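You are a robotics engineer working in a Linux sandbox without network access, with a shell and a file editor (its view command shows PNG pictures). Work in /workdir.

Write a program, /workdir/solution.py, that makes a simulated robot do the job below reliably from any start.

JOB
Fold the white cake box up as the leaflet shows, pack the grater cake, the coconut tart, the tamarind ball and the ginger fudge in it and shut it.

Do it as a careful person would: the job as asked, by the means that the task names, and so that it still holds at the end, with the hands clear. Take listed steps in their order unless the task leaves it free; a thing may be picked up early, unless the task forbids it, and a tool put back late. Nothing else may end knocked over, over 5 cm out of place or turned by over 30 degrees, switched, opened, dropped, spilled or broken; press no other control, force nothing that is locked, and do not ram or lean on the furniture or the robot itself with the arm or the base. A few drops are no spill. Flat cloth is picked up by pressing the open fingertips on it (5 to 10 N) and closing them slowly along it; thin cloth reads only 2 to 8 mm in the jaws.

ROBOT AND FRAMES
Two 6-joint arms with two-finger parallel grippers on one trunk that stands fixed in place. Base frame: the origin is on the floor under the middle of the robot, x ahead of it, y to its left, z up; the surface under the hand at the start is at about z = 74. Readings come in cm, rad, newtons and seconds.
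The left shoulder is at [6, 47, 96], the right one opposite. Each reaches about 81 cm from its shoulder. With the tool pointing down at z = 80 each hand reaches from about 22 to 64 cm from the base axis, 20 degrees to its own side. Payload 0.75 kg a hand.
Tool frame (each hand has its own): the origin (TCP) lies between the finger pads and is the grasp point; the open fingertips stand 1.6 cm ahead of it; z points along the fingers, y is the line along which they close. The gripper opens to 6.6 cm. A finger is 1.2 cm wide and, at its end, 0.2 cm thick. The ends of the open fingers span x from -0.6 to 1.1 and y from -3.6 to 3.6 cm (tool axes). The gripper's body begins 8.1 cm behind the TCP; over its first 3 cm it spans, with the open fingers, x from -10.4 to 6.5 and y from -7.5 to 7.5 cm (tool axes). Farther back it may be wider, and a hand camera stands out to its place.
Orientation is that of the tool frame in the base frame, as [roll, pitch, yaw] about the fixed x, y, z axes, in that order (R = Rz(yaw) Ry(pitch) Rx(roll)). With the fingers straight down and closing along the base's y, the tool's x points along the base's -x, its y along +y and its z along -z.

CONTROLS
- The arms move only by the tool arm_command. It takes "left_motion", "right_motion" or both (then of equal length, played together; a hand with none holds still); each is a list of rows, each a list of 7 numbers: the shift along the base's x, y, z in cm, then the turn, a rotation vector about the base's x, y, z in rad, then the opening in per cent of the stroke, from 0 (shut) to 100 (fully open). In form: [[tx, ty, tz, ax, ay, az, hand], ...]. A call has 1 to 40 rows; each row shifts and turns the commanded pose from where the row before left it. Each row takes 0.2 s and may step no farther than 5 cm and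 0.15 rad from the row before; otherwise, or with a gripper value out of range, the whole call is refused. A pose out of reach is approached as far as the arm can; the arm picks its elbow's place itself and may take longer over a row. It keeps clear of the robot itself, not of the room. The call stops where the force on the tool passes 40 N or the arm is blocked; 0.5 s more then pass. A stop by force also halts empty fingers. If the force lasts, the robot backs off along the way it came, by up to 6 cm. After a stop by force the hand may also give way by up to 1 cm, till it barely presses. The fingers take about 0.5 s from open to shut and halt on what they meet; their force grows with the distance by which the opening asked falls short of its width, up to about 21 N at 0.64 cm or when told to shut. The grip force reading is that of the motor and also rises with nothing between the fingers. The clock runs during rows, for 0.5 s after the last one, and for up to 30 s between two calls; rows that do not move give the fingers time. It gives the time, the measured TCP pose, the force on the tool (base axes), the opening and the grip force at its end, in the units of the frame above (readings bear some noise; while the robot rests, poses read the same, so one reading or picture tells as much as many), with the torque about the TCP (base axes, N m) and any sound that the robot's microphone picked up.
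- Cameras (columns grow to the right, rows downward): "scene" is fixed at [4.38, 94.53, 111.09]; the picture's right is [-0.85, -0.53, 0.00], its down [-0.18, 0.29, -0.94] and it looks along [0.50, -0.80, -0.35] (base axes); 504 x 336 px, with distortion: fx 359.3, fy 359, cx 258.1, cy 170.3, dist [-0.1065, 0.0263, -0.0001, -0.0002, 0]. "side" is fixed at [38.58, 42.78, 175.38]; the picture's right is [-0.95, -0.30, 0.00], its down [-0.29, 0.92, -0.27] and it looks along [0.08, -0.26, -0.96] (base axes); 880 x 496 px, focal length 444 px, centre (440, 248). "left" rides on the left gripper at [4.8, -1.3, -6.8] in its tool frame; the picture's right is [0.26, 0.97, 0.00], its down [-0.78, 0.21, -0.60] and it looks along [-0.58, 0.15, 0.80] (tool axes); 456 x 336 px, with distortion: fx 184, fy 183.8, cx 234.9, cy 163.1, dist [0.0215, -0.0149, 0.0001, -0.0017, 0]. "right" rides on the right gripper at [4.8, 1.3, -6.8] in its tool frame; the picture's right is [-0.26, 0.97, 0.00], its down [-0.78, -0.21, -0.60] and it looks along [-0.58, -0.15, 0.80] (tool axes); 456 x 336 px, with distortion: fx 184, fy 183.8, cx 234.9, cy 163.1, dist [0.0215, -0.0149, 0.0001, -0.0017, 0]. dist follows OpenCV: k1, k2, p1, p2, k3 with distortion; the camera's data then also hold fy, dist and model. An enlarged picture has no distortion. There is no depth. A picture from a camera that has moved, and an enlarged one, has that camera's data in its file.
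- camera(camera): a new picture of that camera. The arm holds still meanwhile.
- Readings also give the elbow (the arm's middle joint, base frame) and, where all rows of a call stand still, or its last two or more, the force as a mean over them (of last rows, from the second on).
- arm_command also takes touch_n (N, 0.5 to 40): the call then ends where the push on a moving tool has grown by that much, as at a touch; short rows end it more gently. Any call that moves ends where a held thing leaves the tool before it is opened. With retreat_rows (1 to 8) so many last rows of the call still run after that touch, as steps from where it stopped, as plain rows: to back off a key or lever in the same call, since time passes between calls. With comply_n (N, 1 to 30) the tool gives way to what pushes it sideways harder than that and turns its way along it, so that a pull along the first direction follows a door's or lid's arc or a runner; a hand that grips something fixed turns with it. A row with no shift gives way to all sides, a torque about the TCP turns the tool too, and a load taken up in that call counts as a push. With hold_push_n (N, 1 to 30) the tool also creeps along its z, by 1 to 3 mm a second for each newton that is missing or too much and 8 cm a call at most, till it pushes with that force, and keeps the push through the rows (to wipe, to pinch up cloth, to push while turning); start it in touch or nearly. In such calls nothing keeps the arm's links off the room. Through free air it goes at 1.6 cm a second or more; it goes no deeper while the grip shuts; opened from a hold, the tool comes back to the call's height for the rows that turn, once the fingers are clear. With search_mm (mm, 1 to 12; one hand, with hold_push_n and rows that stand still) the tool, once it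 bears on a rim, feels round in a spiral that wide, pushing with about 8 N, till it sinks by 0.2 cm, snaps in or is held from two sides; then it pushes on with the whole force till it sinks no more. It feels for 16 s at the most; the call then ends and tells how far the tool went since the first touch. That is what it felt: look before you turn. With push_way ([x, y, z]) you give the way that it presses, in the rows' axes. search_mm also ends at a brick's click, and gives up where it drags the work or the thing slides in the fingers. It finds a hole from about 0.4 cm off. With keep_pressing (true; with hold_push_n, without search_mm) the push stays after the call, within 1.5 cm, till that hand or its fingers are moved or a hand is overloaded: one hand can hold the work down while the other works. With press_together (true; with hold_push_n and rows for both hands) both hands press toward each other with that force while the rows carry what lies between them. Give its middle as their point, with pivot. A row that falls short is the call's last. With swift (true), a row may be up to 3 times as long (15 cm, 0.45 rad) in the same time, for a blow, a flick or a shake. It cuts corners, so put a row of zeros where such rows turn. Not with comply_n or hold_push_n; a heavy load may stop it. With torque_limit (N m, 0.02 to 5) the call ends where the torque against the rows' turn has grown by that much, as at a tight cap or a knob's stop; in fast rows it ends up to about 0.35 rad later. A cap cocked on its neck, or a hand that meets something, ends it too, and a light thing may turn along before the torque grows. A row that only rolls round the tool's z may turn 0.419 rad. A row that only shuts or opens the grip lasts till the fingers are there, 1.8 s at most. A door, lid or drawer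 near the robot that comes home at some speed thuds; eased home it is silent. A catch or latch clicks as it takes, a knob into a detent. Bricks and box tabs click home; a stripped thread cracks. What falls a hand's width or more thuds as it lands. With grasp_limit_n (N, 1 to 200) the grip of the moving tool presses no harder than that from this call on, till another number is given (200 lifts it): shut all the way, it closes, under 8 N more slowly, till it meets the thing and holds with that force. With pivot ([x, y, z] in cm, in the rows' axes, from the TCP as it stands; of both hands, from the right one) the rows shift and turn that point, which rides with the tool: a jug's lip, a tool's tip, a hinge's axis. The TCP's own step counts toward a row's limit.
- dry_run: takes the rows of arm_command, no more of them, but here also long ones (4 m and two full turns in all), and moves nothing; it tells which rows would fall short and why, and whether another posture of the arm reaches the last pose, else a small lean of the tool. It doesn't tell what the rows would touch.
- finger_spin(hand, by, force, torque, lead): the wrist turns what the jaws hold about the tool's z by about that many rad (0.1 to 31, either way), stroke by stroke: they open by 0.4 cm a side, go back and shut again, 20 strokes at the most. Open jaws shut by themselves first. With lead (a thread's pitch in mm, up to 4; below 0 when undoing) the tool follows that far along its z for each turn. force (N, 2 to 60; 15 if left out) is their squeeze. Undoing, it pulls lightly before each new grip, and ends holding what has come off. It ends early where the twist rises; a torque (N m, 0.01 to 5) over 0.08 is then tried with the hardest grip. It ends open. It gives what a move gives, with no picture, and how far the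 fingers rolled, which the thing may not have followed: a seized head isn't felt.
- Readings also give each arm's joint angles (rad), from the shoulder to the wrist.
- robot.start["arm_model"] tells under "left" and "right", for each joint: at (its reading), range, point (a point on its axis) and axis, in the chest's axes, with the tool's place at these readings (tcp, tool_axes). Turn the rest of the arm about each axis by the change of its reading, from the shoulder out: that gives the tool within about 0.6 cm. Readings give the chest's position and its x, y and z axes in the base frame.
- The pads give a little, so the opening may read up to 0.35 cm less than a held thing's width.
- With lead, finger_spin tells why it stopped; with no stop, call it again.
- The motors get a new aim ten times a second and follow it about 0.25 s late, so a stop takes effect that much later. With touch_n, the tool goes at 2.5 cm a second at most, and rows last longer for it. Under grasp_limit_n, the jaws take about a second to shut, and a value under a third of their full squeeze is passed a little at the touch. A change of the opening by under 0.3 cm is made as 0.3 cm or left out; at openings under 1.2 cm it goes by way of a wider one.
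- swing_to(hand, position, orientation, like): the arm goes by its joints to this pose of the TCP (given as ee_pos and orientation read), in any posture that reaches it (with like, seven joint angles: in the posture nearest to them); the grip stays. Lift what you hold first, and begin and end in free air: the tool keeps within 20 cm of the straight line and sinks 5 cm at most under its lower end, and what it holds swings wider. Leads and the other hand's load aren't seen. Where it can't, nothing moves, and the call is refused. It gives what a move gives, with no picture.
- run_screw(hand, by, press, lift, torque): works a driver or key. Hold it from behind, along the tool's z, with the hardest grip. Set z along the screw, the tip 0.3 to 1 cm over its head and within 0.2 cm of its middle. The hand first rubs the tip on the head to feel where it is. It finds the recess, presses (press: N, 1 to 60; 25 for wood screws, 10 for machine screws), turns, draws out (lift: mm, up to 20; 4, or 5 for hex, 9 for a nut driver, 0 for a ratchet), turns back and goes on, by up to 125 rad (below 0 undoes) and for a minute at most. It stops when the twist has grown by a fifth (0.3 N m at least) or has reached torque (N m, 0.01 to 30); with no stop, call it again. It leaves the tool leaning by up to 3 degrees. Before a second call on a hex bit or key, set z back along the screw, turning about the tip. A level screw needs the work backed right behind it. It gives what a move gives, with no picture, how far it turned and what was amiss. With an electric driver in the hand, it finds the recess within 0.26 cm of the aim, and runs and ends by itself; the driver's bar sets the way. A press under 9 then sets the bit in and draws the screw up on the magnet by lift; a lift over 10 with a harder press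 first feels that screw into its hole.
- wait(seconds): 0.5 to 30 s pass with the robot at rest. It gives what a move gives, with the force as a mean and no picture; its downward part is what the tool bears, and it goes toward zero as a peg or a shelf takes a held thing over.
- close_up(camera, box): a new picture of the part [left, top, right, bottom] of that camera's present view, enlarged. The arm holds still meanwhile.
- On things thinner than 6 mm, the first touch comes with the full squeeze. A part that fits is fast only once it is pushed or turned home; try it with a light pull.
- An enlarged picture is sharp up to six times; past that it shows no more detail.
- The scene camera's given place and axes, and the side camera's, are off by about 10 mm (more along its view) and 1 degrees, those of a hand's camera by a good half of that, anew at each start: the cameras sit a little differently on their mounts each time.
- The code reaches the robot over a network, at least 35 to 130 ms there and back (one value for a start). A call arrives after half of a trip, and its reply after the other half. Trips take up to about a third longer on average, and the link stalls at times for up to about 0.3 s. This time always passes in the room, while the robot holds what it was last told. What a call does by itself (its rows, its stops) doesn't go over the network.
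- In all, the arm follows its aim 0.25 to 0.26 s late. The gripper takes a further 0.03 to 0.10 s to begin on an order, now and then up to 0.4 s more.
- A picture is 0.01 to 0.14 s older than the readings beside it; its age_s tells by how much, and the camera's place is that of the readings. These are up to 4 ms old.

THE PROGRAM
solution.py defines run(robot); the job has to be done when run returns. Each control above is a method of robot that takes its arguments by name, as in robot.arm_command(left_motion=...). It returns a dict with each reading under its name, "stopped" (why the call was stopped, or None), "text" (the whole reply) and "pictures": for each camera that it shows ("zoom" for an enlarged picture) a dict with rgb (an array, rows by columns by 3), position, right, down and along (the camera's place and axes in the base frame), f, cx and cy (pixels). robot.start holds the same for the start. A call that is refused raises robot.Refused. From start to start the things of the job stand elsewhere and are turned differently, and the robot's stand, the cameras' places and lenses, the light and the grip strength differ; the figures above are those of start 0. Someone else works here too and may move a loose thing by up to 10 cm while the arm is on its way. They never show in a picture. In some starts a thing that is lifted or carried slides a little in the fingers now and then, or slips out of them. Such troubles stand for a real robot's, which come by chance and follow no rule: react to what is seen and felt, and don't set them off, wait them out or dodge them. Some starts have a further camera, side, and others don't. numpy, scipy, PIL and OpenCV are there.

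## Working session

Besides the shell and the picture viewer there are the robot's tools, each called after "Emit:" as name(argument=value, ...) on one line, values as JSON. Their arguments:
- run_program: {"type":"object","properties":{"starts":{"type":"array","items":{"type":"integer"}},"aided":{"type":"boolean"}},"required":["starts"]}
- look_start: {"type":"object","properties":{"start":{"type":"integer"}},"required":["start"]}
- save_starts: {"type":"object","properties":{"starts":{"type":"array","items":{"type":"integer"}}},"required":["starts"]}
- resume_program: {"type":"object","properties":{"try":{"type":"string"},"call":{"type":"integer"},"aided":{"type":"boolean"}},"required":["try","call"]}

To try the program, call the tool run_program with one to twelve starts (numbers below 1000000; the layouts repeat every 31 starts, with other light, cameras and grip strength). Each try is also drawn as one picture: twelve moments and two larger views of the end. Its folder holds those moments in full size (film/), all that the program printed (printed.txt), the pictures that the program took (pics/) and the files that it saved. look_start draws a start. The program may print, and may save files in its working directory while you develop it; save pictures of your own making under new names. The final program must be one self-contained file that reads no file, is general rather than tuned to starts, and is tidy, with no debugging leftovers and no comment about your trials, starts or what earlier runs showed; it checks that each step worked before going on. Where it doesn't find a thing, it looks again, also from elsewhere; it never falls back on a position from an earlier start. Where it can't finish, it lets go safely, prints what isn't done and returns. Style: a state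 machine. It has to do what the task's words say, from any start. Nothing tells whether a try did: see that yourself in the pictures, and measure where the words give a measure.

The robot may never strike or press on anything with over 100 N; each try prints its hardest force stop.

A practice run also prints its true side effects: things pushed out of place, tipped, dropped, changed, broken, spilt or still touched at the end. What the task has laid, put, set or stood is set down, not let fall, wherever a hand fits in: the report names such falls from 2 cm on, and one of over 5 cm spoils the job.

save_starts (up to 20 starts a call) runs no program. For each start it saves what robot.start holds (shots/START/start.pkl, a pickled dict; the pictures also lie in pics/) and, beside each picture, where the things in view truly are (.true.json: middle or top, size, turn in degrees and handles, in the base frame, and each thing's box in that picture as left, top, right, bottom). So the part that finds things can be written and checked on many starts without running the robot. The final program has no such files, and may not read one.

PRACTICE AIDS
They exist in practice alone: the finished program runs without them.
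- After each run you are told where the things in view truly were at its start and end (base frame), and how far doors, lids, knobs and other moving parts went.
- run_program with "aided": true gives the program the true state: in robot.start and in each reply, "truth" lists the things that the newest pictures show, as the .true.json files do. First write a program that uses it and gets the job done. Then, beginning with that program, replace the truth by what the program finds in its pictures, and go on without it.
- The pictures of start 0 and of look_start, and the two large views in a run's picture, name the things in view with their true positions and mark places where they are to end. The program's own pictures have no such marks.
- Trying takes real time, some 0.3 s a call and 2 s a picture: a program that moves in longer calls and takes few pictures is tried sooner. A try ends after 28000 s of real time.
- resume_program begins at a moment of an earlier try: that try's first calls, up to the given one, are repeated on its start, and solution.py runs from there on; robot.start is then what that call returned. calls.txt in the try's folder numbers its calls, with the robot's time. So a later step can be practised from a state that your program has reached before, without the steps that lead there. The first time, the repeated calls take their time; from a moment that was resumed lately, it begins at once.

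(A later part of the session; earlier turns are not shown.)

```bash
cd /workdir; ls; wc -l src/*.py; cat src/core.py src/box.py
```

```text
__pycache__
exp
mk.sh
pics
runs
shots
solution.py
src
start0
tools
view
  115 src/bench.py
   95 src/box.py
  281 src/core.py
  266 src/job.py
  103 src/room.py
  336 src/sight.py
  149 src/ways.py
 1345 total
import re
from functools import partial
from itertools import product

import numpy as np
import cv2
from scipy.linalg import block_diag
from scipy.spatial.transform import Rotation

TABLE = 74.0
UP = np.array([0., 0., 1.])
STROKE = 6.6
TIP = 1.6
FLIP = np.diag([-1., -1., 1.])
HANGING = np.diag([-1., 1., -1.])


class Setback(Exception):
    """A step did not go as it should."""


# ---------------------------------------------------------------- geometry

def unit(v):
    v = np.asarray(v, float)
    return v / np.linalg.norm(v)


def spin(v):
    """Rotation matrix of a rotation vector."""
    return cv2.Rodrigues(np.asarray(v, float))[0]


def rotvec(R):
    return Rotation.from_matrix(R).as_rotvec()


def yawed(degrees):
    return spin([0, 0, np.radians(degrees)])


def wrapped(degrees):
    return (degrees + 180) % 360 - 180


def polar(degrees, radius=1.):
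    return radius * np.array([np.cos(np.radians(degrees)), np.sin(np.radians(degrees))])


def frame(z, y):
    """Tool axes with the fingers along z that close along y."""
    z = unit(z)
    y = unit(y - z * (z @ y))
    return np.array([np.cross(y, z), y, z]).T


# ---------------------------------------------------------------- arms

class Kinematics:
    """Closed-form model of one arm, used to choose postures that keep off the joints' ends."""
    JOINTS, AMPLE = [0, 1, 3, 4, 5, 6], .25
    FRICTION = np.array([.003, .0175, .009, .004, .005, .004])
    HULL = np.array([[0, 7.5, -8.1], [0, -7.5, -8.1], [0, 7.5, -11], [0, -7.5, -11], [-10.4, 2, -8.1],
                     [-10.4, -2, -8.1], [6.5, 2.5, -6.5], [6.5, -2.5, -6.5], [0, 0, -20]])

    def __init__(self, model, chest, room):
        self.room, self.errors = room, np.zeros(6)
        self.at = np.array(model['at'])[self.JOINTS]
        self.low, self.high = np.array(model['range'])[self.JOINTS].T
        self.axes = np.array([unit(a) for a in np.array(model['axis'])[self.JOINTS]])
        self.points = np.array(model['point'])[self.JOINTS] + chest
        self.shoulder, elbow, wrist = self.points[[1, 2, 4]]
        u, _, v = np.linalg.svd(np.array(model['tool_axes']).T)
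        self.tool = u @ v
        self.offset = self.tool.T @ (np.array(model['tcp']) + chest - wrist)
        self.upper, self.fore = np.linalg.norm(elbow - self.shoulder), np.linalg.norm(wrist - elbow)
        self.zero = self.arm_angles(wrist)
        self.wrist_axes = frame(self.axes[3], self.axes[4])
        self.straight = self.tool.T @ spin(self.axes[4] * self.at[4]) @ self.wrist_axes

    def arm_angles(self, wrist):
        d = wrist - self.shoulder
        n, a, b = np.linalg.norm(d), self.upper, self.fore
        lift = np.arccos(np.clip((a * a + n * n - b * b) / (2 * a * n), -1, 1))
        bend = np.arccos(np.clip((a * a + b * b - n * n) / (2 * a * b), -1, 1))
        return np.array([np.arctan2(d[1], d[0]) * self.axes[0, 2], -np.arcsin(d[2] / n) - lift, -bend])

    def chain(self, q):
        """Axis and point of each joint at the angles q, and the turn and shift of the last link."""
        R, origin, joints = np.eye(3), np.zeros(3), []
        for axis, point, angle in zip(self.axes, self.points, q - self.at):
            joints.append((R @ axis, R @ point + origin))
            R = R @ spin(axis * angle)
            origin = joints[-1][1] - R @ point
        return joints, R, origin

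    def orientation(self, q):
        return self.chain(q)[1] @ self.tool

    def displaced(self, q, change, p, R):
        """Where a pose that rides on the hand goes when the joints change from q."""
        (_, A, a), (_, B, b) = self.chain(q), self.chain(q + change)
        return B @ A.T @ (p - a) + b, B @ A.T @ R

    def command(self, q, p, R, sense):
        """The pose to ask for so that the tool truly rests at (p, R), given the joints' errors and friction."""
        lever = np.linalg.norm((p - R @ self.offset - self.shoulder)[:2]) / 45
        return self.displaced(q, self.FRICTION * [1, lever, 1, 1, 1, 1] * sense - self.errors, p, R)

    def postures(self, p, R, near):
        """Both wrist solutions for a pose, the one nearer to the joints `near` first."""
        d = self.arm_angles(p - R @ self.offset) - self.zero
        A = spin(self.axes[0] * d[0]) @ spin(self.axes[1] * d[1]) @ spin(self.axes[2] * d[2])
        M = self.wrist_axes.T @ A.T @ R @ self.straight
        a, b, c = np.arctan2(M[1, 2], M[0, 2]), np.arccos(np.clip(M[2, 2], -1, 1)), np.arctan2(M[2, 1], -M[2, 0])
        found = []
        for w in ((a, b, c), (a + np.pi, -b, c + np.pi)):
            q = np.r_[self.at[:3] + d, self.at[3] + w[0], w[1], self.at[5] + w[2]]
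            q[[3, 5]] += 2 * np.pi * np.round((near - q)[[3, 5]] / (2 * np.pi))
            found.append(q)
        return sorted(found, key=lambda q: np.abs(q - near).sum())

    def margin(self, q, p, R):
        """Room (about rad) to the joints' ends, the wrist's dead point and what stands around."""
        q, stretch = q - self.errors, self.upper + self.fore - np.linalg.norm(p - R @ self.offset - self.shoulder)
        return min((q - self.low).min(), (self.high - q).min(), stretch / 3, abs(q[4]) - .12,
                   self.room.clearance(p + self.HULL @ R.T))

    def follow(self, q, way):
        """Joints at the end of straight moves through the poses, and the least margin on the way."""
        worst = np.inf
        for (p, R, *_), (P, Q, *_) in zip([way[0]] + way[:-1], way):
            turn = rotvec(Q @ R.T)
            n = int(max(np.linalg.norm(P - p) / 5, np.linalg.norm(turn) / .2)) + 1
            for k in range(1, n + 1):
                pose = p + (P - p) * k / n, spin(turn * k / n) @ R
                q = self.postures(*pose, q)[0]
                worst = min(worst, self.margin(q, *pose))
        return q, worst

    def posture(self, p, R):
        return max(self.postures(p, R, np.zeros(6)), key=lambda q: q[4])

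    def best(self, way, variants):
        """Of {variant: cost}, the one whose way(*variant) has most room for its cost, and that score."""
        best = -np.inf, None
        for variant in sorted(variants, key=variants.get):
            if self.AMPLE - variants[variant] > best[0]:
                poses = way(*variant)
                room = min(self.follow(self.posture(*poses[0][:2]), poses)[1], self.AMPLE)
                best = max(best, (room - variants[variant], variant), key=lambda found: found[0])
        return best


class Hand:
    """One arm: its readings, the opening last asked of it and the way in which each joint last moved."""

    def __init__(self, rig, name, start):
        self.rig, self.name = rig, name
        self.kin = Kinematics(start['arm_model'][name], np.array(start['chest position']), rig.room)
        self.opening, self.sense = min(STROKE, self.width), np.zeros(6)

    @property
    def pose(self):
        """Where the tool truly is."""
        p, angles = (np.array(self.rig.now[self.name + key], float) for key in ('_ee_pos', '_orientation'))
        return self.kin.displaced(self.joints, self.kin.errors, p, Rotation.from_euler('xyz', angles).as_matrix())

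    p = property(lambda self: self.pose[0])
    R = property(lambda self: self.pose[1])
    joints = property(lambda self: np.array(self.rig.now[self.name + '_joint angles'])[Kinematics.JOINTS])
    q = property(lambda self: self.joints + self.kin.errors)
    tip = property(lambda self: self.p + TIP * self.R[:, 2])
    width = property(lambda self: self.rig.now[self.name + '_width'])
    force = property(lambda self: np.array(self.rig.now[self.name + '_ft_force']))

    def poses(self, way, step):
        """Short steps from here through waypoints (position, orientation, opening[, least rows]); None keeps a value."""
        p, R, w = self.p, self.R, self.opening
        yield p, R, w
        for P, Q, W, *least in way:
            P, Q, W = (p if P is None else P), (R if Q is None else Q), (w if W is None else W)
            turn = rotvec(Q @ R.T)
            n = int(max(np.ceil(np.linalg.norm(P - p) / step), np.ceil(np.linalg.norm(turn) / .13), 1, *least))
            for k in np.arange(1, n + 1) / n:
                yield p + (P - p) * k, spin(turn * k) @ R, w + (W - w) * k
            p, R, w = P, Q, W

    def rows(self, way, step):
        """Rows for a way, each ahead of the wanted pose by what the joints' friction takes."""
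        rows, q, last = [], self.q, None
        for p, R, w in self.poses(way, step):
            q, before = self.kin.postures(p, R, q)[0], q
            if last:
                self.sense = np.clip(self.sense + (q - before) / .0015, -1, 1)
            aim = self.kin.command(q, p, R, self.sense)
            if last:
                shift, turn = aim[0] - last[0], rotvec(aim[1] @ last[1].T)
                n = int(max(np.linalg.norm(shift) / 4.9, np.linalg.norm(turn) / .149)) + 1
                rows += [[float(x) for x in (*shift / n, *turn / n, np.clip(w / STROKE * 100, 0, 100))]] * n
            last, self.opening = aim, w
        return rows

    def move(self, way, **options):
        self.rig.move({self: way}, **options)

    def shift(self, d, opening=None, rows=1, **options):
        self.move([(self.p + d, None, opening, rows)], **options)

    def grip(self, opening, rows=4, **options):
        self.move([(None, None, opening, rows)], **options)

    def push(self, way, force, toward=-UP, **options):
        """Follow a way while pushing with a force."""
        self.move(way, hold_push_n=force, push_way=[float(x) for x in toward], **options)

    def press(self, force, rows=8, **options):
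        self.push([(None, None, None, rows)], force, **options)

    def reach(self, pose, within=.2):
        """Go to a pose through free air, and trim till the reading agrees."""
        p, R, opening = pose[:3]
        for _ in range(3):
            self.move([(p, R, opening, 2)])
            if np.linalg.norm(p - self.p) < within and np.linalg.norm(rotvec(R @ self.R.T)) < within / 6:
                return
        if np.linalg.norm(p - self.p) > within + 1.2:
            raise Setback('the %s hand did not get to its pose' % self.name)

    def fly(self, pose, height):
        """Rise to a height over the table or more, cross to above a pose while the wrist turns, and sink to it."""
        (p, R, opening), q0 = pose[:3], self.q
        q = self.kin.posture(p, R)
        n = int(np.abs(q - q0).max() / .4) + 1

        def way(z):
            a, b = (np.r_[x[:2], max(x[2], TABLE + z)] for x in (self.p, p))
            across = [(a + (b - a) * k / n, self.kin.orientation(q0 + (q - q0) * k / n), opening) for k in range(1, n)]
            return [(a, self.R, None)] + across + [(b, R, opening), (p, R, opening)]
        z = max(height + np.array([0, 5, 10]), key=lambda z: min(self.kin.follow(q0, way(z))[1], .05))
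        self.move(way(z), step=3.5)

    def let_go(self, opening=3.5, back=6.):
        self.move([(None, None, opening, 3), (self.p - back * self.R[:, 2], None, None, 3)])


class Rig:
    """The robot with its latest readings."""

    def __init__(self, robot):
        self.robot, self.now, self.room = robot, dict(robot.start), Room()
        self.hands = self.left, self.right = Hand(self, 'left', robot.start), Hand(self, 'right', robot.start)

    def call(self, control, **arguments):
        try:
            reply = getattr(self.robot, control)(**arguments)
        except self.robot.Refused as refusal:
            raise Setback(str(refusal)) from refusal
        self.now.update(reply)
        return reply

    def move(self, ways, step=2., laden=False, **options):
        """Play the hands' ways together. Card may slip from between the fingers on the way, a load may not."""
        rows = {hand: hand.rows(way, step) for hand, way in ways.items()}
        before = {hand: hand.q for hand in ways}
        n = max(map(len, rows.values()))
        for own in rows.values():
            own += [[0.] * 6 + own[-1][6:]] * (n - len(own))
        k = 0
        while k < n:
            reply = self.call('arm_command', **{h.name + '_motion': r[k:k + 40] for h, r in rows.items()}, **options)
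            lost = not laden and re.search(r'row (\d+).*left the tool', reply['text'])
            if reply['stopped']:
                for hand in ways:
                    hand.sense = np.zeros(6)
                if not lost:
                    raise Setback(reply['stopped'])
            k += max(int(lost[1]), 1) if lost else 40
        if 'hold_push_n' in options:
            for hand, q in before.items():
                hand.sense = np.clip(hand.sense + (hand.q - q) / .003, -1, 1)


# ---------------------------------------------------------------- the box

CARD = .3


def mirrored(half):
    return half + [(-x, y) for x, y in half[::-1]]


def blank():
    """The flat blank, cm: name -> (parent, point on the crease, way out from it, outline). Y runs toward the lid."""
    panels = {
        'base': (None, (0, 0), (0, 1), mirrored([(8.15, -8.65), (8.15, 8.65)])),
        'front wall': ('base', (0, -8.65), (0, -1), mirrored([(8.25, -13.56), (8.25, -8.65)])),
        'wall top': ('front wall', (0, -13.56), (0, -1), mirrored([(7.85, -14.24), (7.85, -13.56)])),
        'inner wall': ('wall top', (0, -14.24), (0, -1), mirrored([(7.55, -18.87), (7.55, -14.24)])),
        'back wall': ('base', (0, 8.65), (0, 1), mirrored([(8.12, 8.65), (8.12, 13.59)])),
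        'lid': ('back wall', (0, 13.59), (0, 1), mirrored([(7.72, 13.59), (7.72, 29.86)])),
        'lid flap': ('lid', (0, 29.86), (0, 1), mirrored([(7.25, 29.86), (6.05, 33.83)]))}
    for side, s in (('left ', -1), ('right ', 1)):
        for name, parent, crease, out, outline in (
                ('side', 'base', (8.15, 0), (1, 0), [(8.15, -8.35), (13.05, -8.35), (13.05, 8.35), (8.15, 8.35)]),
                ('front ear', side + 'side', (8.15, -8.33), (0, -1),
                 [(8.44, -14.27), (11.8, -14.27), (12.8, -12.3), (12.8, -8.33), (8.44, -8.33)]),
                ('back ear', side + 'side', (8.15, 8.33), (0, 1),
                 [(8.44, 8.33), (12.8, 8.33), (12.8, 11.94), (11.8, 13.92), (8.44, 13.92)]),
                ('lid wing', 'lid', (7.66, 0), (1, 0), [(7.66, 14.2), (9.3, 14.85), (10.15, 15.8), (10.9, 17.1),
                                                        (11.76, 18.66), (11.76, 27.5), (7.66, 29.05)])):
            panels[side + name] = (parent, (s * crease[0], crease[1]), (s * out[0], out[1]),
                                   [(s * x, y) for x, y in outline[::s]])
    return panels


PANELS = blank()
DEPTH = {name: ((np.array(outline) - crease) @ out).max() for name, (_, crease, out, outline) in PANELS.items()}


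class Box:
    """Where the box stands (middle of the base's underside, axes) and how far each crease is folded, in degrees."""

    def __init__(self, origin, axes, folds=()):
        self.origin, self.axes = np.array(origin, float), axes
        self.folds = {**dict.fromkeys(PANELS, 0.), **dict(folds)}

    yaw = property(lambda self: np.degrees(np.arctan2(self.axes[1, 0], self.axes[0, 0])))

    def folded(self, folds):
        return Box(self.origin, self.axes, {**self.folds, **folds})

    def stood(self, x, y, yaw):
        return Box([x, y, TABLE], yawed(yaw), self.folds)

    def drawn(self, y, goal):
        """Where the flat blank trails to when the point y of its middle line is drawn to a goal."""
        start, tail = self.at(0, y), self.at(0, 6.7 - 230 / (y - 6.7))
        length = np.linalg.norm(tail - start)
        for point in np.linspace(start, goal, 20):
            tail = point + unit(tail - point) * length
        along = unit(tail - goal) * -np.sign(y)
        return self.stood(*(goal - along * y)[:2], np.degrees(np.arctan2(-along[0], along[1])))

    def tipped(self, name, angle):
        """The box with its base raised about one of the lid's creases, while the lid stays where it is."""
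        point, axes = self.crease(name)
        turn = spin(-axes[:, 1] * np.radians(angle))
        return Box(point + turn @ (self.origin - point), turn @ self.axes, {**self.folds, name: self.folds[name] + angle})

    def level(self):
        """The box with its base flat on the table, let down about the back crease."""
        point = self.crease('back wall')[0] - yawed(self.yaw) @ [0, PANELS['back wall'][1][1], 0]
        return self.stood(*point[:2], self.yaw)

    def corners(self, names=PANELS):
        return np.array([self.at(x, y, CARD, name) for name in names for x, y in PANELS[name][3]])

    def placement(self, name):
        """Turn and shift that take a panel from the flat blank to where it is."""
        parent, crease, out, _ = PANELS[name]
        if parent is None:
            return self.axes, self.origin
        R, t = self.placement(parent)
        turn, crease = spin(np.radians(self.folds[name]) * np.array([out[1], -out[0], 0.])), np.r_[crease, CARD / 2]
        return R @ turn, t + R @ (crease - turn @ crease)

    def at(self, x, y, z=0., on='base'):
        R, t = self.placement(on)
        return t + R @ [x, y, z]

    def crease(self, name, along=0.):
        """A point under a crease, and axes in which the unfolded panel lies toward -x."""
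        parent, (x, y), (u, v), _ = PANELS[name]
        R, t = self.placement(parent)
        return t + R @ [x + along * abs(v), y + along * abs(u), 0], R @ np.array([[-u, v, 0], [-v, -u, 0], [0, 0, 1.]])
```

```bash
cd /workdir; cat src/ways.py src/bench.py src/job.py; cat mk.sh
```

```text
# ---------------------------------------------------------------- ways of the hands

OUTER, MIDDLE, INNER = 1, 0, -1
BACK, LID = PANELS['back wall'][1][1], PANELS['lid'][1][1]
FRONT = ('front wall', 'wall top', 'inner wall')
OVERLAP = 1.8
SWAYS = (0, -10, 10, -20, 20, -30, 30)


class Section:
    """Hand poses in a cut across a crease. A point is (out from the crease, up); a lean tips the hand outward,
    a sway tips it along the crease, and a flip rolls it half round."""

    def __init__(self, point, axes, sway=0, flip=False):
        self.point, self.axes, self.sway, self.flip = point, axes, sway, flip

    def place(self, point):
        return self.point + self.axes @ [-point[0], 0, point[1]]

    def at(self, point, lean=0, opening=0, finger=OUTER, rows=1):
        """The pose that puts one fingertip, or the middle between both, at a point."""
        (c, s), (cos, sin) = polar(lean), polar(self.sway)
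        across = self.axes @ [c, 0, s]
        R = frame(self.axes @ [cos * s, sin, -cos * c], across) @ (FLIP if self.flip else np.eye(3))
        return self.place(point) + finger * across * opening / 2 - TIP * R[:, 2], R, opening, rows

    def pinch(self, angle, radius, opening=0, rows=1, height=CARD / 2):
        """The pose of fingers astride a panel folded by an angle, their tips at a radius from the crease."""
        return self.at(polar(angle, radius) + [0, height], 90 - angle, opening, MIDDLE, rows)

    def local(self, place):
        return ((place - self.point) @ self.axes)[::2] * [-1, 1]

    def where(self, hand, finger=OUTER):
        across = hand.R[:, 1] * np.sign(hand.R[:, 1] @ self.axes[:, 0])
        return self.local(hand.tip - finger * across * hand.width / 2)


def above(pose, height):
    return (pose[0] + height * UP, *pose[1:3])


def stay(rows):
    return None, None, None, rows


def swayed(sways=SWAYS, cost=.003):
    return {(sway, flip): abs(sway) * cost for sway in sways for flip in (False, True)}


def pointing(spot, heading, lean, flip, opening=0.):
    """Both fingertips level at a spot, the fingers pointing down and toward a heading."""
    return Section(spot, yawed(heading - 90), lean, flip).at((0, 0), 0, opening, MIDDLE)


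def press_way(spot, heading, lean, flip):
    pose = pointing(spot, heading, lean, flip)
    return [above(pose, 7), above(pose, 1.2), pose]


def slide_way(spot, goal, *variant):
    pose = pointing(spot, *variant)
    return [above(pose, 8), above(pose, 1), pointing(goal, *variant)]


def lid_way(box, sway, flip):
    """Up to the far edge of the flat lid with the open fingers, and round with that edge."""
    cut, length = Section(*box.crease('lid'), sway, flip), DEPTH['lid'] + DEPTH['lid flap']
    return [cut.at(point, 20, STROKE) for point in ((length + 1, 7), (length + .8, .3), polar(58, length))]


def front_way(box, sway, flip):
    """Under the raised front edge of the blank, and shut on it."""
    edge = box.at(-4, -18.87, CARD / 2, 'inner wall')
    cut, height = Section(np.r_[edge[:2], TABLE], yawed(box.yaw + 90), sway, flip), edge[2] - TABLE
    z = max(.7, height - 2.6)
    out = .5 - (height - z) * np.tan(np.radians(40))
    return [cut.at((out + 2.5, z + 4), 40, STROKE), cut.at((out + 2.5, z), 40, STROKE), cut.at((out, z), 40, STROKE),
            cut.at((out - .4, z + 1), 40, 0, rows=8), cut.at((out, z + 10), 40, 0)]


def catch_way(box, down, name, top, along, sway, end_sway, flip):
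    """Astride a panel's raised edge, shut on it, and round with it about its crease, which by then lies as in `down`."""
    angle, depth, radius = box.folds[name], DEPTH[name], DEPTH[name] - OVERLAP
    cut, lean = Section(*box.crease(name, along), sway, flip), np.clip(75 - angle, 10, 25)
    back = polar(90 - lean)
    under = polar(angle, depth) + [0, CARD / 2] + polar(-lean, np.interp(angle, (20, 60), (.6, 1.5))) - (depth - radius + .2) * back
    under += back * max(0, TABLE + .5 - cut.place(under)[2]) / back[1]
    way = [cut.at(point, lean, STROKE) for point in (under + 6 * back + [.7, 0], under + [.7, 0], under)]
    way.append(cut.pinch(90 - lean, radius, rows=12))
    for a in np.linspace(86, top, 7):
        way.append(Section(*down.crease(name, along), np.interp(a, (70, 105), (sway, end_sway)), flip).pinch(a, radius, height=.3))
    return way


def crease_way(box, name, along, sway, flip):
    """The shut fingers lean over a standing panel and bear its edge inward and down with their sloping back."""
    cut, depth = Section(*box.crease(name, along), sway, flip), DEPTH[name]

    def pose(angle, lift=0):
        lean = np.interp(angle, (120, 160), (-50, -36))
        return cut.at(polar(angle, depth) - polar(112 - lean, 1.4) + [0, .3 + lift], lean, 0, MIDDLE, 3)
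    angle = box.folds[name]
    return [pose(angle, 5), pose(angle, .8), pose(angle + 5, -.3)] + [pose(a, -.5) for a in np.linspace(angle + 20, 165, 5)]


def ear_way(box, name, top, sway, end_sway, flip):
    """Astride a standing ear from above, shut on it, round about its upright crease and back to square."""
    side, end = np.sign(PANELS[name][3][1])
    corner, angle = box.at(side * 8.15, end * 8.33, CARD / 2), box.folds[name]
    slant = np.clip(90 - box.folds[PANELS[name][0]], -6, 10)
    up = box.axes @ np.insert(polar(90 - slant) * [side, 1], 1, 0)

    def pose(a, height, opening, rows=1):
        along, (c, s) = spin(up * np.radians(a) * side * end) @ box.axes[:, 1] * end, polar(np.interp(a, (20, 90), (sway, end_sway)))
        R = frame(s * along - c * up, np.cross(up, along)) @ (FLIP if flip else np.eye(3))
        return corner + up * height + along * np.interp(a, (30, 120), (3.6, 4.2)) - TIP * R[:, 2], R, opening, rows
    wide = np.interp(angle, (70, 100), (4.5, 3))
    way = [pose(angle, 9, wide), pose(angle, 2.3, wide), pose(angle, 2.3, 0, 6)]
    return way + [pose(a, 2.3, 0, 2) for a in np.linspace(angle, top, 11)[1:]] + [pose(a, 2.3, 0, 2) for a in np.linspace(top, .6 * top + 3, 4)[1:]]


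def carry_way(box, goal, along, sway, flip):
    """Astride the left side wall, shut on it, and on with it to a new stand."""
    here, there = (Section(*b.crease('left side', along), sway, flip) for b in (box, goal))
    angle = np.clip(box.folds['left side'], 80, 95)
    return [here.pinch(angle, 9, 4.5), here.pinch(angle, 2.3, 4.5), here.pinch(angle, 2.3, rows=6), there.pinch(angle, 2.3, rows=10)]


def scoop_way(box, sway, flip):
    """Under the edge of the flat front with the open fingers, up with it, and back."""
    cut, length = Section(*box.crease('front wall'), sway, flip), 10.2
    points = [(length + 1.7, 7), (length + 1.7, .4)] + [polar(a, length) - polar(48, .9) for a in (9, 15, 25, 35, 47)]
    points += [polar(58, 9), polar(73, 8.4), polar(88, 7.8), polar(98, 7.5), (8, 6.5), (12, 11.5)]
    return [cut.at(point, 42, 6.5, rows=2) for point in points]


def roll_way(box, sway, flip):
    """Astride the inner wall, shut on it, up with the front wall and on over the top."""
    cut, hold = Section(*box.crease('front wall'), sway, flip), 2.8
    point = cut.local(box.at(0, PANELS['inner wall'][1][1] - hold, CARD / 2, 'inner wall'))
    finger = np.clip(sum(box.folds[name] for name in FRONT), 68, 135)
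    way = [cut.at(point + polar(finger, d), 90 - finger, w, MIDDLE, n) for d, w, n in ((7, 5, 1), (0, 5, 1), (0, 0, 8))]
    for wall, inner in ((60, 78), (74, 90), (84, 104), (92, 118), (98, 131), (102, 143), (104, 154)):
        point = polar(wall, DEPTH['front wall']) + polar(inner, DEPTH['wall top'] + hold) + [0, CARD / 2]
        way.append(cut.at(point, 90 - max(inner, finger), 0, MIDDLE, 2))
    return way


# ---------------------------------------------------------------- looking and reaching

class Bench(Rig):
    """The robot with its eyes on the box, and the moves that many steps share."""
    GAZE = unit([-.36, 0, .93])

    def __init__(self, robot):
        super().__init__(robot)
        self.tracker = Tracker({hand.name: hand.kin for hand in self.hands})
        self.first = [self.view(name, picture) for name, picture in robot.start['pictures'].items()]
        self.fixed = [view for view in self.first if view.joints is None]
        self.busy, self.lifted = set(), False

    box = property(lambda self: self.tracker.box)
    headroom = property(lambda self: max(self.box.corners()[:, 2].max() - TABLE + 4, 9))

    def view(self, name, picture):
        hand = next((hand for hand in self.hands if hand.name == name), None)
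        return self.tracker.aim(View(name, picture, hand.joints, hand in getattr(self, 'busy', ())) if hand else View(name, picture))

    def photo(self, name):
        return self.view(name, self.call('camera', camera=name)['pictures'][name])

    def close_ups(self, points):
        """Enlarged pictures from the fixed cameras of the space round some points."""
        views = []
        for view in self.fixed:
            pixels = self.tracker.aim(view).project(points[:, None] + np.r_[np.eye(3), -np.eye(3)] * 4).reshape(-1, 2)
            low, high = np.clip(pixels.min(0), 0, view.size - 40), np.clip(pixels.max(0), 40, view.size)
            reply = self.call('close_up', camera=view.name, box=[int(x) for x in (*low, *np.maximum(high, low + 40))])
            views.append(self.view(view.name, reply['pictures']['zoom']))
        return views

    def expect(self, box=None, **doubts):
        self.tracker.expect(box, lift=1.5 * self.lifted, **doubts)

    def look(self, *hands):
        """Bring the estimate of the box up to date; by default every hand that is near it takes a picture."""
        self.expect()
        corners = self.box.corners()
        hands = hands or [hand for hand in self.hands if np.linalg.norm(corners - hand.p, axis=1).min() < 25]
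        views = self.close_ups(corners) + [self.photo(hand.name) for hand in hands]
        if not self.tracker.update(views):
            raise Setback('the box is not where it was')
        return views

    def viewpoints(self, hand, target, distance):
        """Poses, with their joints, from which a hand's camera looks at a target."""
        other = self.right if hand is self.left else self.left
        for lean, heading, roll in product((5, 22, 40), range(0, 360, 40), range(0, 360, 40)):
            R = yawed(heading) @ spin([0, -np.radians(lean), 0]) @ yawed(roll - heading) @ HANGING
            p = target - distance * R @ self.GAZE
            q = hand.kin.posture(p, R)
            apart = min(np.linalg.norm((p - k * R[:, 2] - other.p + k * other.R[:, 2])[:2]) for k in (0, 15))
            if hand.kin.margin(q, p, R) > .2 and abs(q[3]) < 1.4 and abs(q[5]) < 2.2 and p[2] > TABLE + 10 and apart > 20:
                yield (p, R, STROKE), q

    def watch(self, hand, target, distance, worth):
        """Fly to the viewpoint of a target that is worth most."""
        choices = list(self.viewpoints(hand, target, distance))
        if not choices:
            return False
        hand.fly(max(choices, key=lambda choice: worth(*choice))[0], self.headroom)
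        return True

    def withdraw(self, hand):
        """Take a hand up and out of the other one's way."""
        self.busy.discard(hand)
        place = np.array([36., -18., 96.] if hand is self.right else [34., 36., 98.])
        place[2] = max(place[2], TABLE + self.headroom) if self.box else 100
        hand.fly((place, HANGING, STROKE), self.headroom if self.box else 26)

    def approach(self, hand, way, variants):
        """Choose the best variant of way(box, ...), fly to its start, and lay it out anew on a look from there."""
        for _ in range(3):
            score, variant = hand.kin.best(partial(way, self.box), variants)
            if score < -.35:
                raise Setback('no way for the %s arm' % hand.name)
            start = way(self.box, *variant)[0]
            hand.fly(start, self.headroom)
            self.look()
            poses = way(self.box, *variant)
            if np.linalg.norm(poses[0][0] - start[0]) < 2.5:
                hand.reach(poses[0], .6)
                return poses, variant
        raise Setback('the box keeps moving')

    @staticmethod
    def presses(hand, spot, headings=(0, -40, 40, -80, 80), leans=(0, 10, 20, 28, 35, 42)):
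        """Variants (heading, lean, flip) for pressing on a spot, leaning about the way from the shoulder."""
        d = spot - hand.kin.shoulder
        return {(np.degrees(np.arctan2(d[1], d[0])) + turn, lean, flip): lean * .002 + abs(turn) * .0003
                for turn in headings for lean in leans for flip in (False, True)}

    def hold_down(self, hand, panel, x, y, force, variants=None):
        """Press on a panel with shut fingertips, and keep pressing."""
        def way(box, *variant):
            return press_way(box.at(x, y, CARD, panel), *variant)
        poses, _ = self.approach(hand, way, variants or self.presses(hand, self.box.at(x, y)))
        hand.reach(poses[1], .3)
        hand.press(force, 8 + int(4 * (poses[2][0][2] - TABLE - TIP)), keep_pressing=True)
        self.busy.add(hand)

    def slide(self, hand, poses, force):
        """Set the fingertips on a flat thing and slide it over the table."""
        hand.reach(poses[1], .4)
        hand.press(force, 6)
        p, R = poses[2][:2]
        for _ in range(3):
            rest = np.linalg.norm((p - hand.p)[:2])
            if rest > .4:
                hand.push([(np.r_[p[:2], hand.p[2]], R, None, int(rest / 1.2) + 2)], force)
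        hand.shift(9 * UP)


# ---------------------------------------------------------------- the job

SIDES = ('right side', 'left side')
BACK_EARS, FRONT_EARS = ('left back ear', 'right back ear'), ('right front ear', 'left front ear')
WINGS = ('right lid wing', 'left lid wing')


class Job(Bench):
    """The state machine: decide() names the state that serves the first goal not yet met, and each state checks itself."""

    def __init__(self, robot):
        super().__init__(robot)
        self.done, self.tray, self.home, self.sweets, self.grasp = set(), None, None, {}, None

    # ------------------------------------------------------------ getting ready

    def find_blank(self):
        views, self.first = self.first, None
        if not views:
            self.withdraw(self.right)
            for y in (18, 36):
                self.left.fly((np.array([40., y + 8 * np.random.rand(), 104]), yawed(np.random.uniform(-30, 30)) @ HANGING, STROKE), 28)
                views = (views or []) + [self.photo('left')]
            views += [self.photo(view.name) for view in self.fixed]
        if self.tracker.find_blank(views) and self.tracker.share > .72:
            self.room.find_leaflet(views)
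            self.room.find_table(views)
            if self.room.foot is not None:
                self.done.add('found')

    def calibrate(self, hand, spots):
        """Learn the errors of an arm's joints from pictures of the blank in unlike postures."""
        used = [hand.q]
        for x, y, distance in spots:
            def worth(pose, q):
                return min(np.linalg.norm((q - other) * [1, 1, 1, 1, 1, .4]) for other in used) - .25 * np.abs(q - hand.q).max()
            if self.watch(hand, self.box.at(x, y), distance, worth):
                used.append(hand.q)
                self.tracker.expect(slide=.05, turn=.1, bend=0)
                view = self.photo(hand.name)
                if not self.tracker.update([view]):
                    self.look(hand)

    def learn_left(self):
        self.withdraw(self.right)
        self.look()
        self.calibrate(self.left, ((0, 6, 24), (0, -8, 17), (0, 22, 17), (0, 2, 15), (0, 12, 20), (0, -4, 22)))
        self.done.add('left learnt')

    def learn_right(self):
        self.withdraw(self.left)
        self.calibrate(self.right, ((0, -12, 26), (0, -12, 17), (0, -8, 21), (0, -15, 15), (0, -10, 18)))
        self.withdraw(self.right)
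        self.done.add('right learnt')

    def misplacement(self, goal):
        return np.linalg.norm(goal.origin - self.box.origin), wrapped(goal.yaw - self.box.yaw)

    def place_blank(self):
        """Draw the flat blank, by one end at a time, to where both hands reach it."""
        goal = self.stand(1)
        front, back = (goal.at(0, y) - self.box.at(0, y) for y in (-16.5, 31.8))
        y, other = (-16.5, 31.8) if np.linalg.norm(front) / .8 > abs(back @ goal.axes[:, 0]) / 2 else (31.8, -16.5)

        def way(box, *variant):
            return slide_way(box.at(0, y, CARD), goal.at(0, y, CARD), *variant)
        poses, _ = self.approach(self.left, way, self.presses(self.left, self.box.at(0, y)))
        self.slide(self.left, poses, 5)
        self.expect(self.box.drawn(y, goal.at(0, y)), slide=1.5, turn=4)
        self.look()

    def stand(self, phase):
        return self.box.stood(*{1: (42.5, 22.5, 8), 2: (39, 20, -12), 3: (36.5, 11, -12)}[phase])

    def lift_lid(self):
        """Bend the lid up a little, so that pressing on it will raise the front of the blank."""
        left, length = self.left, DEPTH['lid'] + DEPTH['lid flap']
        self.hold_down(self.right, 'inner wall', 0, -16.5, 13)
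        poses, _ = self.approach(left, lid_way, swayed((0, -10, 10), .01))
        cut = Section(*self.box.crease('lid'))
        left.reach(poses[1])
        left.press(3, 6)
        left.push([(left.p + cut.axes @ [2.3, 0, 0], None, None, 12)], 1.5)
        angles = (0, 4, 9, 16, 25, 35, 47, 58)
        for a, b in zip(angles, angles[1:]):
            step = cut.place(polar(b, length)) - cut.place(polar(a, length))
            left.push([(left.p + step, None, None, 5)], 4, cut.point - cut.place(polar((a + b) / 2)))
        left.move([(left.p + cut.axes @ [-6, 0, -4], None, None, 5), (left.p + cut.axes @ [-10, 0, -3], None, None)])
        self.expect(slide=.6, turn=2, folds={'lid': (14, 10), 'lid flap': (2, 5)})
        self.withdraw(self.right)
        self.look()

    def take_front(self):
        """Press the lid down so that the front rises, and take its edge with the right hand."""
        left, right = self.left, self.right
        self.hold_down(left, 'lid', 0, 25, 5)
        self.lifted, rise = True, self.box.folds['lid']
        tipped = self.box.folded({'lid': 0}).tipped('lid', rise * .35)
        self.expect(tipped, slide=.5, folds={'lid': (rise * .55, 4), 'back wall': (-2, 3)})
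        self.look()
        poses, _ = self.approach(right, front_way, swayed())
        right.reach(poses[1], .3)
        right.reach(poses[2], .3)
        right.move(poses[3:4])
        self.busy = {right}
        left.shift(10 * UP)
        self.expect(self.box.level(), slide=.6, turn=2, folds={'lid': (10, 5), 'front wall': (5, 5), 'wall top': (11, 8), 'inner wall': (18, 10)})
        if right.width < .1:
            raise Setback('the front edge was missed')
        self.look()
        self.grasp = self.box.axes.T @ (right.tip - self.box.origin)

    holding_front = property(lambda self: self.right in self.busy and .08 < self.right.width < 1.2 and self.grasp is not None)

    def front_at(self, box, rows, lean=0.):
        """The right hand's pose that holds the front edge of a box."""
        R = spin(box.axes[:, 0] * np.radians(lean)) @ self.right.R
        return box.at(*self.grasp) - TIP * R[:, 2], R, None, rows

    def ramp(self):
        """Raise the front of the blank till the edges of the sides stand clear of the table."""
        flat = self.box.level().folded({'lid': 0, 'back wall': 0})
        ramp = flat.tipped('lid', 17)
        self.right.move([self.front_at(ramp, 9)])
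        self.lifted = True
        self.expect(ramp, slide=1, turn=2, folds={'lid': (16, 5), 'back wall': (0, 4), 'wall top': (6, 5), 'inner wall': (21, 5)}, bend=3)
        self.look()

    def turn_up(self, name, alongs, top, on_table):
        """Catch a panel's raised edge between the left fingers and roll it up about its crease."""
        left, right = self.left, self.right

        def flat(box):
            return box.level().folded({'lid': 0, 'back wall': 0}) if on_table else box

        def way(box, *variant):
            return catch_way(box, flat(box), name, top, *variant)
        variants = {(along, sway, end, flip): .02 * k + abs(sway) * .002 + abs(sway - end) * .003 + abs(end) * .001
                    for k, along in enumerate(alongs) for sway, flip in swayed() for end in {sway, 0}}
        poses, _ = self.approach(left, way, variants)
        left.move(poses[1:2])
        left.reach(poses[2])
        left.move(poses[3:4])
        down = flat(self.box)
        self.move({left: [(*poses[4][:3], 10)], **({right: [self.front_at(down, 10)]} if self.lifted else {})})
        self.lifted = False
        if on_table:
            left.push(poses[5:] + [stay(8)], 4)
        else:
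            left.move(poses[5:] + [stay(5)])
        left.move(poses[9:3:-1])
        left.let_go(3.5, 10)
        held = {'wall top': (12, 5), 'inner wall': (32, 5)} if name in SIDES else {}
        self.expect(down, slide=.7, turn=2, bend=2, folds={name: (.6 * top - 5, 28), 'lid': (8, 6), 'back wall': (0, 3), **held})
        self.look()

    def raise_side(self, name):
        if self.box.folds[name] < 35:
            self.ramp()
        self.turn_up(name, (-2, -.5), 143, True)

    def crease(self, name, alongs):
        """Press a standing panel right down, so that it springs back to square."""
        left = self.left

        def way(box, *variant):
            return crease_way(box, name, *variant)
        variants = {(along, sway, flip): .02 * k + abs(sway) * .003 for k, along in enumerate(alongs) for sway, flip in swayed()}
        poses, _ = self.approach(left, way, variants)
        left.reach(poses[1], .3)
        for p in poses[2:]:
            left.move([p]); self.peek('',*SIDES)
        left.press(16, 10); self.peek('',*SIDES)
        left.move([poses[-3], poses[-5], above(poses[0], 2)])
        self.expect(slide=1, turn=3, bend=2, folds={name: (90, 12)})
        self.look()

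    def turn_ear(self, name):
        left = self.left

        def way(box, *variant):
            return ear_way(box, name, 165, *variant)
        variants = {(sway, end, flip): (abs(sway) + abs(sway - end) + abs(end)) * .002
                    for sway, end, flip in product((0, 15, -15), (0, 15, -15), (False, True))}
        poses, _ = self.approach(left, way, variants)
        left.reach(poses[1], .25)
        left.move(poses[2:13] + [stay(8)])
        left.move(poses[13:])
        left.let_go(3, 8)
        self.expect(slide=.5, turn=2, bend=2, folds={name: (80, 28)})
        self.look()

    def soften_back(self):
        """Bend the back crease once, since a fresh one is stiffer than the lid's and would not rise before it."""
        left, right = self.left, self.right
        self.hold_down(left, 'back wall', 0, 12.4, 10, {(self.box.yaw - 90 + turn, lean, flip): abs(turn) * .003 + abs(lean - 20) * .003
                                                        for turn in (0, -20, 20) for lean in (12, 20, 28) for flip in (False, True)})
        flat = self.box
        arc = [self.front_at(flat.tipped('back wall', angle), 2, angle / 6) for angle in np.linspace(0, 48, 8)]
        arc = [pose for pose in arc if right.kin.margin(right.kin.posture(*pose[:2]), *pose[:2]) > 0]
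        right.move(arc[1:] + [stay(5)])
        right.move(arc[-2::-1])
        left.shift(10 * UP)
        self.busy.discard(left)
        self.done.add('back softened')
        self.expect(slide=.7, turn=2, bend=3, folds={'back wall': (8, 7), 'lid': (8, 6)})
        self.look()

    def release_front(self):
        self.right.let_go(4, 5)
        self.grasp = None
        self.withdraw(self.right)
        self.expect(slide=.5, turn=2, folds={'wall top': (6, 6), 'inner wall': (12, 10)})
        self.look()

    # ------------------------------------------------------------ the front

    def carry(self, goal):
        """Slide the box to a new stand by its left side."""
        left = self.left

        def way(box, *variant):
            return carry_way(box, goal, *variant)
        variants = {(along, sway, flip): abs(along - 3) * .01 + abs(sway) * .003 for along in (3, 0) for sway, flip in swayed(SWAYS[:5])}
        poses, _ = self.approach(left, way, variants)
        left.reach(poses[1], .3)
        left.move(poses[2:])
        left.reach(poses[3], .3)
        left.let_go(3.5, 8)
        self.expect(self.box.stood(*goal.origin[:2], goal.yaw), slide=1, turn=4, bend=2)
        self.look()

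    def stand_off(self):
        """Bring the left hand over the lid, where it leaves the front to the right hand."""
        self.busy.discard(self.left)
        self.left.fly((self.box.at(0, 14, self.headroom + 7), self.left.R, STROKE), self.headroom)

    def turn_front_ear(self, name):
        """Turn an ear in while the right hand keeps the front wall flat under it."""
        side, yaw = np.sign(PANELS[name][3][1][0]), self.box.yaw
        self.stand_off()
        variants = {(yaw + 88 - 12 * side + turn, lean, flip): abs(turn) * .003 + abs(lean - 30) * .005
                    for turn in (0, -15, 15) for lean in (30, 36, 42) for flip in (False, True)}
        self.hold_down(self.right, 'front wall', -4.7 * side, -12.5, 8, variants)
        self.turn_ear(name)
        self.stand_off()
        self.busy.discard(self.right)
        self.right.shift(8 * UP)

    def lift_front(self):
        """Scoop up the flat front with the right hand while the left one holds the base."""
        right = self.right
        self.hold_down(self.left, 'base', 0, 4.5, 12, self.presses(self.left, self.box.at(0, 4.5), leans=(10, 20, 28)))
        poses, _ = self.approach(right, scoop_way, swayed())
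        right.reach(poses[1], .3)
        right.press(3, 6)
        right.push([(right.p + self.box.axes @ [0, 2.4, 0], None, None, 10)], 1.5)
        right.move(poses[2:-2] + [stay(8)])
        right.move(poses[-2:])
        self.busy.clear()
        self.left.shift(12 * UP)
        self.withdraw(right)
        self.expect(slide=.5, turn=2, folds={'front wall': (45, 15), 'wall top': (8, 10), 'inner wall': (10, 12)})
        self.look()
#!/bin/bash
# mk.sh script.py [run call]
cd /workdir && { cat src/core.py src/box.py src/sight.py src/room.py src/ways.py src/bench.py src/job.py exp/dbg2.py "$1"; 
if [ -n "$2" ]; then python3 -c "
import pickle,glob
print('STATE=%r'%pickle.load(open(glob.glob('runs/$2*/states.pkl')[0],'rb'))[$3])"; fi; } > solution.py && python3 -m py_compile solution.py
```

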